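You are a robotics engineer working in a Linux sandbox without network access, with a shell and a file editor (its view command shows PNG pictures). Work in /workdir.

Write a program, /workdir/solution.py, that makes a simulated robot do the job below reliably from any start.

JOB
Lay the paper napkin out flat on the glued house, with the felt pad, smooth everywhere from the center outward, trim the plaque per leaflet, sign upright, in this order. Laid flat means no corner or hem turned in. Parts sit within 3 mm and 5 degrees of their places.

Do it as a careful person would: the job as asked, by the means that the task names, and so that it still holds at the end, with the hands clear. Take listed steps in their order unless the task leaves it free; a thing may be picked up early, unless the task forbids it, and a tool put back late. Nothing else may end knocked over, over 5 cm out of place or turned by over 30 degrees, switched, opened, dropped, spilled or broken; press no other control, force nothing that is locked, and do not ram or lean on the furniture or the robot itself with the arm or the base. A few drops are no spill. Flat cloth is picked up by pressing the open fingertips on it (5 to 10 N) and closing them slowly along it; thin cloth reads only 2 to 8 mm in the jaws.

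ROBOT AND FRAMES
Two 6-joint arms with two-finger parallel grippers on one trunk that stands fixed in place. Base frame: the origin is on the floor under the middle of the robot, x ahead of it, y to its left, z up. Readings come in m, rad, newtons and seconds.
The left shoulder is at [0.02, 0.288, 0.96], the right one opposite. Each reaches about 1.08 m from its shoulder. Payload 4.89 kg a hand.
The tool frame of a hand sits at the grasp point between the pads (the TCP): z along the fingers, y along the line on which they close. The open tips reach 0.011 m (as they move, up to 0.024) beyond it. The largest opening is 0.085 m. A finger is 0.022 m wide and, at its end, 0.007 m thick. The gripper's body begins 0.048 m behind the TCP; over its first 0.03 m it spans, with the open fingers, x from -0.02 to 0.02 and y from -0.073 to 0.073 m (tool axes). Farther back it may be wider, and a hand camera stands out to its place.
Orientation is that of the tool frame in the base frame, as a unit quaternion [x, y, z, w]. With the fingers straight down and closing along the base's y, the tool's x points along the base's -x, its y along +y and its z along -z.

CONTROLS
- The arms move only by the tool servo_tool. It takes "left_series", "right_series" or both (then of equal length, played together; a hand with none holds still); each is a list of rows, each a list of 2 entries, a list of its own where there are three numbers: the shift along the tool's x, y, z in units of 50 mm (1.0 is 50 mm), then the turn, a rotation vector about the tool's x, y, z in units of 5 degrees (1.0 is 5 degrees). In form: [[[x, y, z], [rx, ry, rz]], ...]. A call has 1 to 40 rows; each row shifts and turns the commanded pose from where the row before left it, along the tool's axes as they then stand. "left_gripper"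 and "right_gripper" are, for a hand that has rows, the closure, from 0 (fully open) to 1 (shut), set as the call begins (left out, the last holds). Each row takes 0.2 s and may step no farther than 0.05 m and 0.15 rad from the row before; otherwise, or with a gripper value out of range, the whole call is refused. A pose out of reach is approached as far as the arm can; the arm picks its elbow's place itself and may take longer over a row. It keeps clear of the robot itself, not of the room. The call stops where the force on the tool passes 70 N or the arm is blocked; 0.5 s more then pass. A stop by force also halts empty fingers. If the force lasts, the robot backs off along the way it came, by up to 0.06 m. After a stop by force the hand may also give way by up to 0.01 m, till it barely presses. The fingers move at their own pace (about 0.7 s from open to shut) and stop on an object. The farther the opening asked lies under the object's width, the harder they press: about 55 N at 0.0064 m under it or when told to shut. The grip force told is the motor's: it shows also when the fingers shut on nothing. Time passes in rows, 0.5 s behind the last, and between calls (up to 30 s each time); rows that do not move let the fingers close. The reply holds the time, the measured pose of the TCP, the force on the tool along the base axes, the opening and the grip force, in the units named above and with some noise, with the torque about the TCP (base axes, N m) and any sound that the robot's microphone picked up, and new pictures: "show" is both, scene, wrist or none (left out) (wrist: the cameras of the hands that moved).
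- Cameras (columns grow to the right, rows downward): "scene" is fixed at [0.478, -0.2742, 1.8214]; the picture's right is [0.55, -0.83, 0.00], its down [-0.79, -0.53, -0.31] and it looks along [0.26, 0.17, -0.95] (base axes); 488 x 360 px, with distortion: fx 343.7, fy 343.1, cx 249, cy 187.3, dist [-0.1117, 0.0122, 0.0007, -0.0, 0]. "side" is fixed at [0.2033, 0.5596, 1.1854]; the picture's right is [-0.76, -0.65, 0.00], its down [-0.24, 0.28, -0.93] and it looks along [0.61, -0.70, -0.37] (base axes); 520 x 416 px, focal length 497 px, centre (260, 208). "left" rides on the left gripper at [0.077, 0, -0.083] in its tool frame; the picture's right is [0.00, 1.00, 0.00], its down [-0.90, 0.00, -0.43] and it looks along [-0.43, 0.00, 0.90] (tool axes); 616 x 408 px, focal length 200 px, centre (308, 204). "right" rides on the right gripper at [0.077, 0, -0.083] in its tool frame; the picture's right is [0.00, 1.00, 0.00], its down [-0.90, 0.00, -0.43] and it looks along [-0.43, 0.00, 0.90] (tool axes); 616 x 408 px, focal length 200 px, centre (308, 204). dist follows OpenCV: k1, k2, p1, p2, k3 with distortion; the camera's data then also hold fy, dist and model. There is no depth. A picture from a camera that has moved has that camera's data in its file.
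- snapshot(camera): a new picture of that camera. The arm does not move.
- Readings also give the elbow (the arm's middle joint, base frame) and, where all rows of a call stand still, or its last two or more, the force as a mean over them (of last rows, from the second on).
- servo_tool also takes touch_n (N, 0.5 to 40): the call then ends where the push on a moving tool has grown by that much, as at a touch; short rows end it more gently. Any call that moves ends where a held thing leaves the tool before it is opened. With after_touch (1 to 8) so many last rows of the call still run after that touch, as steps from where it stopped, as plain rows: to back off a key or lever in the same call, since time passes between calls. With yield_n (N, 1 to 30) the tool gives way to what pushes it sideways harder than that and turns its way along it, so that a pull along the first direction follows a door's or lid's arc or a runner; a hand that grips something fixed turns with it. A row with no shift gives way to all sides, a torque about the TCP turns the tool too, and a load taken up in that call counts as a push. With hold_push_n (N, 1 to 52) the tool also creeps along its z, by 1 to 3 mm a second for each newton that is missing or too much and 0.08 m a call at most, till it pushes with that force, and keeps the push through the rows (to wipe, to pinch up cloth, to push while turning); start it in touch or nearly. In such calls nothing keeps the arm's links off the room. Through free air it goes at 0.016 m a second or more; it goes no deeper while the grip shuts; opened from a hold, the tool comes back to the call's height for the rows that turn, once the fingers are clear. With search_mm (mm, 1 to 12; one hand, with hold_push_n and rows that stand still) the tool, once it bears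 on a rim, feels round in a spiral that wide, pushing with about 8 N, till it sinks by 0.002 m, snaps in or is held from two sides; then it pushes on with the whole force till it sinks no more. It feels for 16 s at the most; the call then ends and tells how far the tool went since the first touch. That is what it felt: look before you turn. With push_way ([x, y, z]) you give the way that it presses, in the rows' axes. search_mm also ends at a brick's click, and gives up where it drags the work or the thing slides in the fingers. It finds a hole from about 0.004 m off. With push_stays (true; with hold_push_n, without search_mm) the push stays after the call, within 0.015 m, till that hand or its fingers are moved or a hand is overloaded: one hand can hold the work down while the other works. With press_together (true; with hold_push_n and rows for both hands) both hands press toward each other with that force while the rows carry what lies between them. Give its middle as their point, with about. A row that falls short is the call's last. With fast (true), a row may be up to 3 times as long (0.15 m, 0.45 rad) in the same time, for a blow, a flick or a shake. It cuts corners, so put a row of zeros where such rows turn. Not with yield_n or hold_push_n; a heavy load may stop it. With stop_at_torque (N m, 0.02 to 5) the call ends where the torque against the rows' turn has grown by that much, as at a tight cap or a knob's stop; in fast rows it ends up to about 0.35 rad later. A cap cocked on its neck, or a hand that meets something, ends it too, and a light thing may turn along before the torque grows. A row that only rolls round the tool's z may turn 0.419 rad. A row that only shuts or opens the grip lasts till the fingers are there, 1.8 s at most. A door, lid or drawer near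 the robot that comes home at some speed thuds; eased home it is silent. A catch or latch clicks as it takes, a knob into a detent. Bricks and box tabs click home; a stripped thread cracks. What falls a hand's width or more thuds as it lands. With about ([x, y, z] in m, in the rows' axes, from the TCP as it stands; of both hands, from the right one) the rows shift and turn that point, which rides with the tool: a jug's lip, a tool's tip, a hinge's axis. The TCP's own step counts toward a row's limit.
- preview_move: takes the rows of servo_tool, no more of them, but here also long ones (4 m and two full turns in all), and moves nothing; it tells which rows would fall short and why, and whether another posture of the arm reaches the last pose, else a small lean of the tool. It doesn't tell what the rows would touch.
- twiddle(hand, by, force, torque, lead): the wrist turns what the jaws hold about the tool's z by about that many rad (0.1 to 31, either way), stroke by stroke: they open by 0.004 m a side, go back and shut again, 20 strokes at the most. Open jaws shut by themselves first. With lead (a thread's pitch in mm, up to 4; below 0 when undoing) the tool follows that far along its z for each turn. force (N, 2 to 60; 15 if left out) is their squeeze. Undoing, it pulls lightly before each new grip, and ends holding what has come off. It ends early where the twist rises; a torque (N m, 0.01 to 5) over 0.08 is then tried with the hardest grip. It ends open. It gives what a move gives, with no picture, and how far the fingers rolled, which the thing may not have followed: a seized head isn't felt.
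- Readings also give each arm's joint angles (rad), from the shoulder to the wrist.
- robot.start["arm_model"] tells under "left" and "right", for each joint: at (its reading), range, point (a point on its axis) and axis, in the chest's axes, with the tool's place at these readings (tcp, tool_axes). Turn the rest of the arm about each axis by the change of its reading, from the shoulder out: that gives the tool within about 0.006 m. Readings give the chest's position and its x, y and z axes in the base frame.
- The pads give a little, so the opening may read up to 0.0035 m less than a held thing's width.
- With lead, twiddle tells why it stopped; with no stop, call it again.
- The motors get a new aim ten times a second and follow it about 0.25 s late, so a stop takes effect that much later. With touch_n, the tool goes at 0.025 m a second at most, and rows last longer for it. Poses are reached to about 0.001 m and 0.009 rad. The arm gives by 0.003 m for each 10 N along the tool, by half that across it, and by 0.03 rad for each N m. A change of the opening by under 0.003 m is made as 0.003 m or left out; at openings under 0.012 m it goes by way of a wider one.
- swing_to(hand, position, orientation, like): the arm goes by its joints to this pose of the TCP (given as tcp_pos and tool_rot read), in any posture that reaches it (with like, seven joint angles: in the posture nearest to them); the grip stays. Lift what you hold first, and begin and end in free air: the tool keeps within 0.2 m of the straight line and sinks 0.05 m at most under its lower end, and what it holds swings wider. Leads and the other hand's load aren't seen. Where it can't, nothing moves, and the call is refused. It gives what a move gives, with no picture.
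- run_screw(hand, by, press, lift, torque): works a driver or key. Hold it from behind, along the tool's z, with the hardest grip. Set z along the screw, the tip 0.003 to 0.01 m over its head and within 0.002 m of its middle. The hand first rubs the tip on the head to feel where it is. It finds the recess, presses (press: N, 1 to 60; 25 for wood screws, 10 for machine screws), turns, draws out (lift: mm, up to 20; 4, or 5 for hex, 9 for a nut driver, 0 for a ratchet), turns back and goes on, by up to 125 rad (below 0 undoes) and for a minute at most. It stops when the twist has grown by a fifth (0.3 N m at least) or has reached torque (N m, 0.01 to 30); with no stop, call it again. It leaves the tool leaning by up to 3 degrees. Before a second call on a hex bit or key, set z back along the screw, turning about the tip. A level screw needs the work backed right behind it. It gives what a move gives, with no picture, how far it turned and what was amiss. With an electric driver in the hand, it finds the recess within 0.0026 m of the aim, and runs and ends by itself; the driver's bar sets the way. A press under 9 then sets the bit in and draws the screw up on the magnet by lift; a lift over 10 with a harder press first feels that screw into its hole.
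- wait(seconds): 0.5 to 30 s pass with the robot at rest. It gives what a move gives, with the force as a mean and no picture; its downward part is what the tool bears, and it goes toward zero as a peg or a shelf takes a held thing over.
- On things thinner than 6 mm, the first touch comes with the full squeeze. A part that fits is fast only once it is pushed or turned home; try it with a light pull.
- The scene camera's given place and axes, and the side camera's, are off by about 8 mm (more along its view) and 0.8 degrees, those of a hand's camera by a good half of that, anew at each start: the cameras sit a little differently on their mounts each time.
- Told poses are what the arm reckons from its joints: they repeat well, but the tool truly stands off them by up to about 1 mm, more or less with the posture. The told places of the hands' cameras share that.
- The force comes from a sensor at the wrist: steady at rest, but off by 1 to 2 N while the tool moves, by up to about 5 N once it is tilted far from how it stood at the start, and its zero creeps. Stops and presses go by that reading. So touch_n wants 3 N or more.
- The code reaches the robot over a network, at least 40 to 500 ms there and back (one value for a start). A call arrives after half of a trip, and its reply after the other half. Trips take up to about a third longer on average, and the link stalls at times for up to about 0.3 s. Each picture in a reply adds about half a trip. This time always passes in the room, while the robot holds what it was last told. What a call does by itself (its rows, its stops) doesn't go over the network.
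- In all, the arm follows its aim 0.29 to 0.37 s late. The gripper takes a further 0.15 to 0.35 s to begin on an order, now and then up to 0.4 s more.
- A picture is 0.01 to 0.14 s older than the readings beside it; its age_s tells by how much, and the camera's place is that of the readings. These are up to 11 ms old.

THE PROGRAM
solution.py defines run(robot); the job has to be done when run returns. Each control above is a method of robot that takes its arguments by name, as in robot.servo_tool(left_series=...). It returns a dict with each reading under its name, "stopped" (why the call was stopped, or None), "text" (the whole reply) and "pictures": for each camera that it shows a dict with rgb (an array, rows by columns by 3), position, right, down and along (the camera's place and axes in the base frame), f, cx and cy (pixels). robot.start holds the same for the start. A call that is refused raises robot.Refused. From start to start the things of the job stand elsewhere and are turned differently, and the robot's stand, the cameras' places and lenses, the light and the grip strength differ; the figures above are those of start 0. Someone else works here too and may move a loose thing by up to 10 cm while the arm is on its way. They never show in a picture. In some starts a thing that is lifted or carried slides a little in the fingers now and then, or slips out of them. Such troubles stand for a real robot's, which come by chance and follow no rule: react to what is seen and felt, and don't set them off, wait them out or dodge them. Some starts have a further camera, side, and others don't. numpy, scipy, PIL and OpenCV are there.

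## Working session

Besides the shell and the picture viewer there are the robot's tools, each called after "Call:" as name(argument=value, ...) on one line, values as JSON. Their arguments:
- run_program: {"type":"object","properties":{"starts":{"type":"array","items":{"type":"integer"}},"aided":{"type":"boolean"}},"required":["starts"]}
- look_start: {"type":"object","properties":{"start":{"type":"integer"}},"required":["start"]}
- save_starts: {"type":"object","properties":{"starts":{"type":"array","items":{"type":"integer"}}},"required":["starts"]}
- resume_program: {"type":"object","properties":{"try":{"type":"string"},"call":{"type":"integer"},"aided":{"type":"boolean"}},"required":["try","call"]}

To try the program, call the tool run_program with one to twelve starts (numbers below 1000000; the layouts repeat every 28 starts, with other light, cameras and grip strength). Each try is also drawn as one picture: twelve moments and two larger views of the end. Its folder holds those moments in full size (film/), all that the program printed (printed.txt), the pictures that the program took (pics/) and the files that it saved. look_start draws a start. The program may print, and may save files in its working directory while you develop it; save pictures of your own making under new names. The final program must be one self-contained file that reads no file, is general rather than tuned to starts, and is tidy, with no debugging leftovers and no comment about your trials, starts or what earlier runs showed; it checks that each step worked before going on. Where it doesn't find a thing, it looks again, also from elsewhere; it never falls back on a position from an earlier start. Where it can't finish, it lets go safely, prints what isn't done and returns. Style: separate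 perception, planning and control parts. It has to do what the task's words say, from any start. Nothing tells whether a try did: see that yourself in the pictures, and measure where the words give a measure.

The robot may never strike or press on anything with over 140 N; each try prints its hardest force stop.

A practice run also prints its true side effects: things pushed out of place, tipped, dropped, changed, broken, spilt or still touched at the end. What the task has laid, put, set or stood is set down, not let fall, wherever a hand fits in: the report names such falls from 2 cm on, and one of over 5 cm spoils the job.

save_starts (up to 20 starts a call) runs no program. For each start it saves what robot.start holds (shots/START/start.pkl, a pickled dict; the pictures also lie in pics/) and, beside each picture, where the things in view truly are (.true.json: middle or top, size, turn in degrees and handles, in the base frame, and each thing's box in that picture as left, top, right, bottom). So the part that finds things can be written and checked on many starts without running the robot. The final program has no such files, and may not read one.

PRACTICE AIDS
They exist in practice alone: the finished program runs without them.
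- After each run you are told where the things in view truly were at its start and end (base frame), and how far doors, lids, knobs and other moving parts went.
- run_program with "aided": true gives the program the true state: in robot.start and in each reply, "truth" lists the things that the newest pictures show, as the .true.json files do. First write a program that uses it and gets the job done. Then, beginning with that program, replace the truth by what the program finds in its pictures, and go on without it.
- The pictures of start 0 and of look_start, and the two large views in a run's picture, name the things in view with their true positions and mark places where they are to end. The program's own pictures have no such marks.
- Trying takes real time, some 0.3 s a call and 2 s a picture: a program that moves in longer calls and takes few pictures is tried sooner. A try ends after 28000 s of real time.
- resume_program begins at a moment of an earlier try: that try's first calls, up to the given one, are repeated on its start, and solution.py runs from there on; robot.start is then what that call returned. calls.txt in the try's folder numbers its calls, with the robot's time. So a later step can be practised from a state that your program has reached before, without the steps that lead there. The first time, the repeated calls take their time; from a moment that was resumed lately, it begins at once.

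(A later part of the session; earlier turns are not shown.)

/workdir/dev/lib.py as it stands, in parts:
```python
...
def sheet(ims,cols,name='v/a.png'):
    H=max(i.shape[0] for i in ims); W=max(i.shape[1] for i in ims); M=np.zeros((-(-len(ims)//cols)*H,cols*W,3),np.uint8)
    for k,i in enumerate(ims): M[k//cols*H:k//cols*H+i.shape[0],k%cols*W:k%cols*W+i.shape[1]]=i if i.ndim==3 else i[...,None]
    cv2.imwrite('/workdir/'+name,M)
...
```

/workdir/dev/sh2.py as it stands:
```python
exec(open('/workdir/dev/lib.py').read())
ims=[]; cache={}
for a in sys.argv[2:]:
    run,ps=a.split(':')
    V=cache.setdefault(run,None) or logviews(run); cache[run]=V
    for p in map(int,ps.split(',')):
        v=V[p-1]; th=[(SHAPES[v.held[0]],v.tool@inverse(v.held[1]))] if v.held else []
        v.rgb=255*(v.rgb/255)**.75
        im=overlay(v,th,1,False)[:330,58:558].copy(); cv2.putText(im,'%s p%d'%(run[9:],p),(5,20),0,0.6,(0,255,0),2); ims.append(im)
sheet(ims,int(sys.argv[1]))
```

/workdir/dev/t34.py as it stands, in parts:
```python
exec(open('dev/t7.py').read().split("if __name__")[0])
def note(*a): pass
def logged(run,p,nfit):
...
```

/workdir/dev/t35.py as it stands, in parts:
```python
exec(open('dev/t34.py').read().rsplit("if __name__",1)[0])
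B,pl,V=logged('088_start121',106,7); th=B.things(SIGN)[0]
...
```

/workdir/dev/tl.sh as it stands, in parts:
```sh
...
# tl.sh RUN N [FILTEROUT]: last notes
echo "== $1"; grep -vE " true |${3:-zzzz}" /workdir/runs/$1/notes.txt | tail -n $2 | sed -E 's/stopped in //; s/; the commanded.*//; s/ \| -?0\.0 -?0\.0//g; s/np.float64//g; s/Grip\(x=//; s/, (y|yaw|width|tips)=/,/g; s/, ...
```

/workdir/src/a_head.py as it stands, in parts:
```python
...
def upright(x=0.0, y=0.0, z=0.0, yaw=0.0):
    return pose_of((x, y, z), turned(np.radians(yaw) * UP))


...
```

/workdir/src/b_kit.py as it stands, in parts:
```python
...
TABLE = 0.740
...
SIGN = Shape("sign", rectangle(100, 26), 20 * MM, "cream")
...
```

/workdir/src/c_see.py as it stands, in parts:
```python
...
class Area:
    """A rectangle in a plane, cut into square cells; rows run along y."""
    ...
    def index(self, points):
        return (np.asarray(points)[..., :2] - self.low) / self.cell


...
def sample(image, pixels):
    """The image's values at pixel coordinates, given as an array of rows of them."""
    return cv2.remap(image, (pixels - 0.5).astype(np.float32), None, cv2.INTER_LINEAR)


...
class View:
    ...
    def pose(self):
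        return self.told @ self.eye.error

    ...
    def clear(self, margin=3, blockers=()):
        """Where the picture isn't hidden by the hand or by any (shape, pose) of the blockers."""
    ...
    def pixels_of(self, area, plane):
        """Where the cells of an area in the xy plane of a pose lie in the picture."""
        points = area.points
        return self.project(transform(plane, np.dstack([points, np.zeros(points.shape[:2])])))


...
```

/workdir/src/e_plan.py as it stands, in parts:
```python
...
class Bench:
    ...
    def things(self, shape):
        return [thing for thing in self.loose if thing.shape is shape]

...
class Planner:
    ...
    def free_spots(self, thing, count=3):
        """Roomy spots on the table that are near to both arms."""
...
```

```bash
cd /workdir; g(){ sed -n "$2p" runs/089_start$1/notes.txt | grep -vE "  true|  sits (ch|ro)" | sed -E 's/Grip\(([^)]*)\)/G(\1)/; s/, cost=[0-9.]*//; s/nap d.*//' | cut -c1-150; echo; }; g 149 80,138 | grep -v -E "again|there" | head -44;  g 149 183,232 | grep -v -E "again|there" | head -36; grep -B9 -A3 DROPPED runs/089_start161/notes.txt | grep -v true | cut -c1-130 | tail -14
```

```text
 377 p51 grip 0.0159 42.6 [-0.5  0.8 -0.7] rot0.2 F[0.1 0.8 0.6] 
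 379 p52 held tree 0.67 0.76 (2.0 2.7 0.0 | -0.0 -0.1 0.3) (1.9 1.2 -2.4 | -2.6 -0.0 0.3)
 386 p53 held tree 0.77 0.81 (0.2 -0.3 0.0 | -0.0 0.0 -0.3) (0.1 -1.4 -2.1 | -2.0 0.2 -0.3)
 386 p53 near 0.77 (0.8 0.4 0.0 | 0.0 0.0 -0.2)
 397 p53 touch [-0.9 -0.1  7.6] rot0.3 F[-0.2  1.2  0.8] 
 400 p53 press {} [-0.4  0.4  6.2] rot0.7 F[-2.3 -0.1 11.5] 
 404 p53 press {'search_mm': 4} [-0.9 -2.7 -0.4] rot2.7 F[-0.3  0.7  0.4] 
 416 p53 home [ 0.2  0.1 -1. ] rot0.2 F[-2.6  0.1  9.4] 
 422 p54 follow right 0.70 (-0.2 -0.4 0.0 | 0.0 0.0 -0.2) [0.1 1.6 0.0 yaw0.1 tilt0] 
 422 p54   sits tree 0.81 134 (-0.2 -0.1 0.0 | 0.0 0.0 0.3) [-0.2 0.7 0.0 yaw0.0 tilt0]
 426 p55 fetch tree ('right', G(x=0, y=-37, yaw=90, width=16, tips=4), 'lean -0 cost 13.8') via
 446 p57 grip 0.0159 42.7 [-0.5 -0.9 -0.3] rot0.3 F[-0.5  1.1  0.5] 
 448 p58 held tree 0.57 0.69 (-2.7 1.9 -0.0 | -0.0 -0.0 0.4) (-0.8 3.6 -2.2 | -0.0 -0.1 1.3)
 462 p59 held tree 0.60 0.75 (-2.2 1.6 -0.0 | -0.0 -0.0 -0.1) (-0.8 3.5 -2.1 | 0.0 -0.1 1.3)
 478 p60 fetch tree ('left', G(x=12.5, y=9, yaw=21.3, width=68.7, tips=4), 'lean -16 cost 5.2') 
 499 p62 grip 0.0687 42.1 [0.3 0.5 0.6] rot0.2 F[-0.2  0.8  0.6] 
 500 p63 held tree 0.65 0.62 (-2.4 -0.7 -0.1 | 0.0 0.0 -0.1) (-2.1 -0.8 -1.2 | 0.3 -0.3 -0.1)
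 508 p64 held tree 0.74 0.78 (0.3 -0.0 -0.1 | -0.0 -0.0 -0.7) (0.7 -0.3 -1.7 | -0.4 0.0 -0.7)
 508 p64 near 0.23 (-3.7 -0.9 0.0 | 0.0 0.0 -1.1)
 514 p65 follow left 0.71 (0.1 0.8 0.0 | 0.0 0.0 0.1) [-1.1 -0.4 0.0 yaw0.2 tilt0] 
 520 p66 held tree 0.77 0.81 (0.0 -0.0 -0.1 | -0.0 -0.0 0.0) (0.6 -0.3 -1.8 | -0.0 -0.1 -0.1)
 530 p66 touch [0.5 0.1 7.5] rot0.4 F[-0.5  0.7  0.6] 
 532 p66 press {} [ 1.   0.3 -0.5] rot0.7 F[-0.1  1.9 11.2] 
 545 p66 home [-0.4 -0.3 -0.4] rot0.2 F[-1.9  1.3  9.2] 
 553 p67 follow left 0.69 (0.7 -0.5 0.0 | 0.0 0.0 -0.1) [-1.8 0.2 0.0 yaw0.1 tilt0] 
 553 p67   sits tree 0.76 99 (-0.0 0.2 0.0 | 0.0 0.0 -0.1) [0.1 -0.1 0.0 yaw0.0 tilt0]
 553 p67   sits tree 0.00 0 (0.0 0.0 0.0 | 0.0 0.0 0.0) [-0.2 0.7 0.0 yaw0.0 tilt0]
 555 p68 follow left 0.67 (-0.4 0.1 0.0 | 0.0 0.0 0.1) [-1.4 -0.0 0.0 yaw0.2 tilt0] 
 555 p68   sits tree 0.71 136 (-0.3 0.0 0.0 | 0.0 0.0 -0.0) [-0.2 0.7 0.0 yaw0.0 tilt0]
 559 p69 fetch snowflake disc ('left', G(x=0, y=0, yaw=40, width=42, tips=4), 'lean -0 cost 0.0') 
 570 p71 grip 0.042 42.7 [-0.8 -0.5 -0.5] rot0.4 F[-0.3  0.2  0.5] 
 571 p72 held snowflake disc 1.00 1.00 (-0.5 -0.1 -0.1 | -0.0 0.0 -0.2) (1.3 1.2 -2.9 | 0.0 -0.0 -0.0)

 712 p92 SLIP test drop
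 730 p96 upset 0.28 0.70 [2.0 3.2 1.0 yaw-5.0 tilt35] [0.3 6.9 14.6 yaw-5.6 tilt35] 0 36
 730 p96 underside 0.085
 730 p96 fetch star ('right', G(x=0, y=3.6, yaw=0, width=44.8, tips=4), 'lean -8 cost 0.5') 
 740 p98 grip 0.0453 43.1 [ 0.4 -0.3  0.4] rot0.2 F[ 1.2  0.7 -0.1] 
 742 p99 held star 0.86 0.87 (2.7 -1.2 -0.9 | -0.6 -0.5 -1.2) (2.4 -0.5 0.0 | 0.6 0.4 -1.4)
 748 p100 held star 0.89 0.92 (0.1 -0.0 0.0 | 0.0 0.0 0.2) (-0.1 0.6 0.7 | 1.6 0.5 0.2)
 748 p100 near 0.36 (0.0 0.7 0.0 | 0.0 0.0 0.2)
 758 p100 touch [-0.1 -0.3  4.5] rot0.4 F[1.1 0.7 0.6] 
 761 p100 press {} [-0.  -0.2  4.5] rot0.4 F[-1.6  0.4 12.4] 
 769 p100 press {'search_mm': 4} [ 1.8  0.9 -3.5] rot0.4 F[1.3 1.5 1.4] 
 781 p100 home [ 0.4  0.4 -1.1] rot0.1 F[-1.4  0.2  9.7] 
 788 p101 follow right 0.48 (1.8 -4.3 0.0 | 0.0 0.0 0.6) [0.2 1.3 0.0 yaw-0.1 tilt0] 
 788 p101   sits star 0.74 83 (0.0 0.2 0.0 | 0.0 0.0 -0.0) [-0.2 1.1 0.0 yaw0.0 tilt0]
 788 p101   sits snow 0.00 0 (0.0 0.0 0.0 | 0.0 0.0 0.0) [0.4 0.5 0.0 yaw0.0 tilt0]
 788 p101   sits tree 0.00 92 (-0.0 0.0 0.0 | 0.0 0.0 -0.0) [-21.7 4.8 4.0 yaw-9.0 tilt14]
 788 p101   sits tree 0.00 0 (0.0 0.0 0.0 | 0.0 0.0 0.0) [-1.2 -0.0 0.0 yaw0.0 tilt0]
 790 p102 follow right 0.60 (-0.4 -0.2 0.0 | 0.0 0.0 -0.0) [0.7 1.5 0.0 yaw-0.2 tilt0] 
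 790 p102   sits snow 0.96 86 (0.3 0.1 0.0 | 0.0 0.0 0.2) [0.4 0.5 0.0 yaw0.0 tilt0]
 790 p102   sits tree 0.00 33 (0.0 -0.0 0.0 | 0.0 0.0 -0.0) [-21.7 4.8 4.0 yaw-9.0 tilt14]
 790 p102   sits tree 0.78 114 (-0.2 0.4 0.0 | 0.0 0.0 -0.0) [-1.2 -0.0 0.0 yaw0.0 tilt0]
 793 p103 follow right 0.60 (0.5 -0.2 0.0 | 0.0 0.0 0.1) [0.1 1.7 0.0 yaw-0.1 tilt0] 
 793 p103   sits tree 0.00 92 (-0.0 0.0 0.0 | 0.0 0.0 -0.0) [-21.7 4.8 4.0 yaw-9.0 tilt14]
 795 p104 follow right 0.59 (0.2 0.1 0.0 | 0.0 0.0 0.0) [-0.1 1.6 0.0 yaw-0.1 tilt0] 
 795 p104   sits tree 0.00 111 (-0.0 0.0 0.0 | 0.0 0.0 -0.0) [-21.7 4.8 4.0 yaw-9.0 tilt14]
 795 p104 ASTRAY tree
 829 p108 upset 0.52 0.78 [-0.3 -0.3 4.0 yaw0.0 tilt14] [-4.7 0.2 7.0 yaw-0.5 tilt14] 0 15
 829 p108 underside 0.035
 829 p108 fetch tree None 
 865 p112 upset 0.75 0.77 [-4.7 0.0 7.0 yaw-0.4 tilt14] [-4.9 0.2 7.6 yaw-0.2 tilt14] 15 15
 865 p112 underside 0.040
 865 p112 fetch tree None 
 900 p116 upset 0.76 0.76 [-4.5 0.0 7.0 yaw-0.5 tilt14] [-4.5 0.1 7.2 yaw-0.5 tilt14] 15 14

  98 p24 again chimney [('0.32 t0', '[0.2 1.6 -19.0 yaw1.0 tilt6]'), ('0.32 t90', '[-3.3 17.0 -8.0 yaw0.0 tilt6]')]
--
 193 p35   sits chim 0.75 66 (0.1 -0.3 0.0 | 0.0 0.0 -0.2) [0.5 0.0 0.0 yaw1.0 tilt0]
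 203 p36 again roof slat [('0.77 t0', '[-0.0 0.9 0.0 yaw0.1 tilt0]'), ('0.27 t0', '[1.4 43.2 0.0 yaw-0.0 tilt0]')]
 203 p36 fetch roof slat ('left', Grip(x=0, y=0, yaw=0, width=14, tips=22.5, cost=0.0), 'lean -0 cost 0.0') 
 206 p37 there roof slat 0.87 (0.0 -0.0 0.0 | 0.0 0.0 -0.0) [-0.0 1.0 0.0 yaw0.1 tilt0]
 209 p38 there roof slat 0.66 (-0.0 0.0 0.0 | 0.0 0.0 -0.0) [-0.1 1.0 0.0 yaw0.1 tilt0]
 212 p38 grip 0.0139 46.9 [-0.  -0.2 -0.1] rot0.3 F[0.1 0.  0.6] 
 213 p39 held roof slat 0.90 0.94 (-1.3 -1.3 -0.1 | -0.0 -0.0 -0.4) (-2.0 -1.4 -1.6 | -0.1 -0.0 -0.2)
 222 p39 THUD
 222 p39 DROPPED roof slat
 222 p39 SLIP test drop
 228 p40 again roof slat [('0.57 t0', '[-0.3 3.0 0.0 yaw-0.2 tilt0]'), ('0.23 t90', '[-20.4 20.7 7.0 yaw-0.0 tilt0]')]
 240 p43 again roof slat [('0.15 t0', '[-24.7 -16.6 0.0 yaw0.6 tilt0]'), ('0.11 t90', '[4.5 -8.5 27.0 yaw179.6 tilt0]')]
```

```bash
cd /workdir; cat > dev/t39.py <<'E'
exec(open('dev/t34.py').read().rsplit("if __name__",1)[0])
ims=[]
for run in sys.argv[1:]:
    B,pl,V=logged(run,16,0); A=Area((.55,-.7),(1.15,.62),.002)
    W=V[:6]; tot=0; wt=1e-9
    for v in W:
        px=v.pixels_of(A,upright(z=TABLE)); sh=sample(v.clear(),px)/(1+(np.linalg.norm(A.points-v.pose[:2,3],axis=2)/.39)**2)**8
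        tot=tot+sh[...,None]*sample(v.rgb,px); wt=wt+sh
    im=(tot/wt[...,None])[...,::-1].astype(np.uint8).copy()
    for p in B.clutter: cv2.circle(im,tuple(np.int32(A.index(p))),0,(0,0,255) if p[2]>.79 else (255,0,0))
    for s in pl.free_spots(B.things(SIGN)[0],3): cv2.circle(im,tuple(np.int32(A.index(s))),5,(0,255,0),2)
    ims.append(im[::-1])
sheet(ims,len(ims))
E
python3 dev/t39.py 089_start147 089_start154 089_start161 089_start140 089_start165; cp v/a.png v/b.png; python3 dev/sh2.py 3 089_start154:30,36,37 089_start165:39,40 089_start149:148
```

```text
(no output)
```

View /workdir/v/b.png

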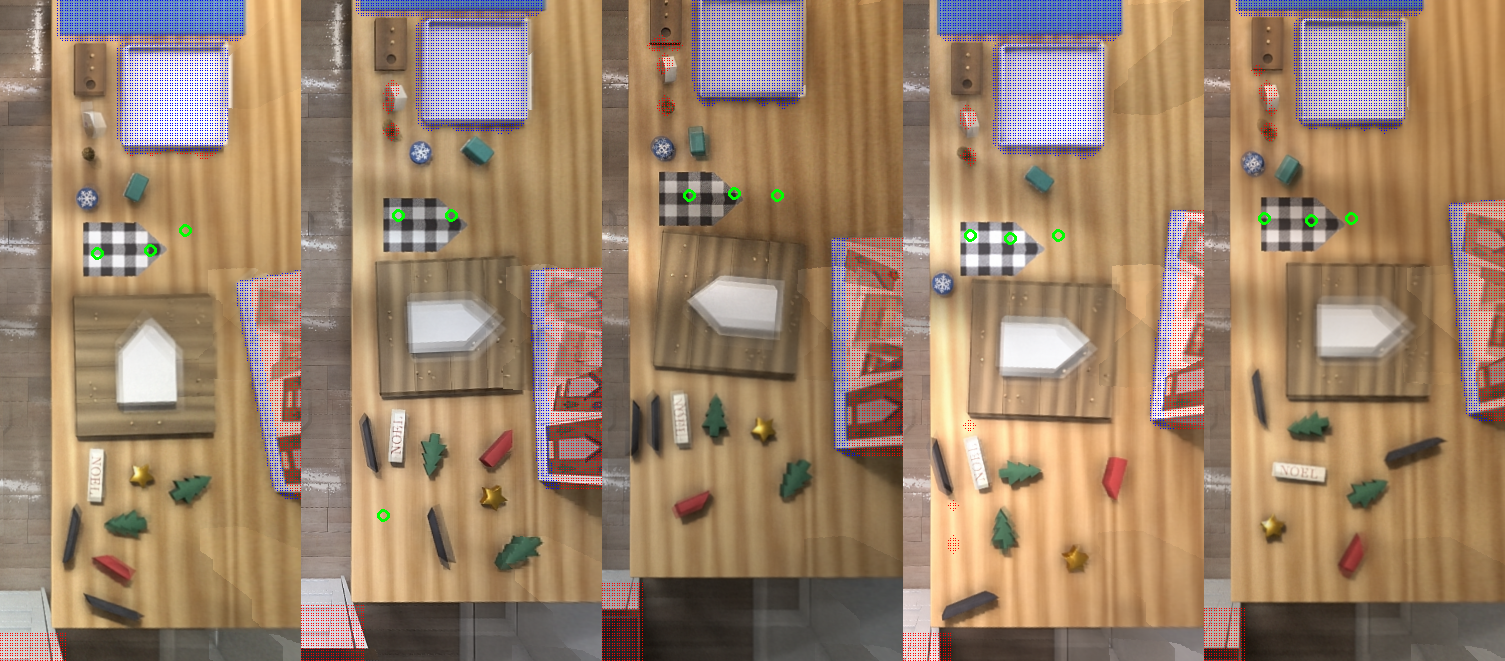

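View /workdir/v/a.png

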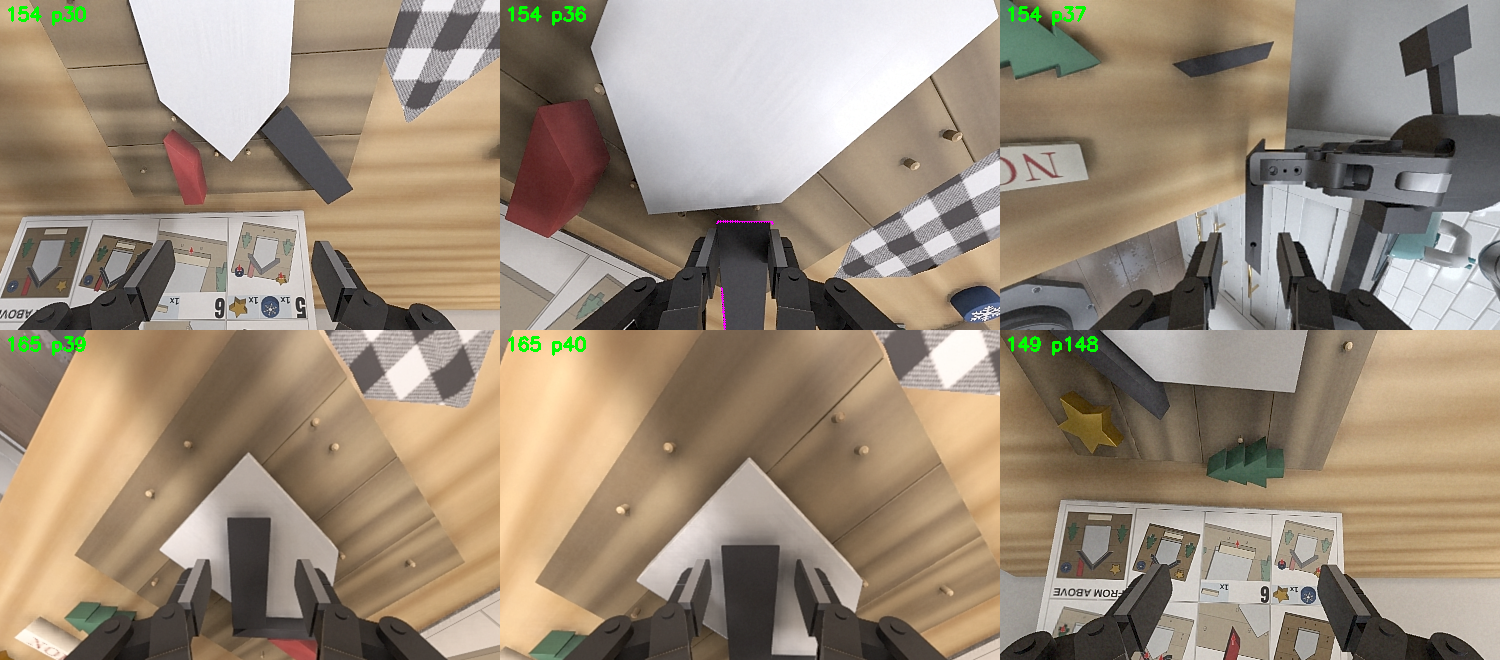

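```bash
cd /workdir; ls; wc -l src/*; cat dev/mk.sh dev/final.sh; ls runs | tail -15
```

```text
dev
exp
final_1425.py
notes.txt
pics
runs
shots
solution.py
src
src_old_0255
src_old_0310
src_old_0700
src_old_0900
src_old_1000
src_old_1050
src_old_1320
src_old_1540
start0
tools
v
   146 src/a_head.py
   192 src/b_kit.py
   593 src/c_see.py
    54 src/d_kin.py
   606 src/e_plan.py
   146 src/f_arm.py
   409 src/g_work.py
   268 src/h_paper.py
    94 src/i_trim.py
    17 src/j_run.py
  2525 total
#!/bin/bash
# mk.sh [MAIN] : development build
cd /workdir && cat src/[a-y]_*.py $1 dev/debug.py > solution.py && python3 -c "import solution" && echo built
#!/bin/bash
# final.sh : the self-contained build without the notes
cd /workdir && cat src/[a-y]_*.py | grep -vE '^\s*note\(' > solution.py && python3 -c "import solution" && ! grep -nE 'note\(|truth|peek|brief\(' solution.py && echo final built: $(wc -l < solution.py) lines
088_start132
088_start133
088_start134
089_start140
089_start142
089_start147
089_start149
089_start150
089_start154
089_start156
089_start160
089_start161
089_start163
089_start165
089_start167
```

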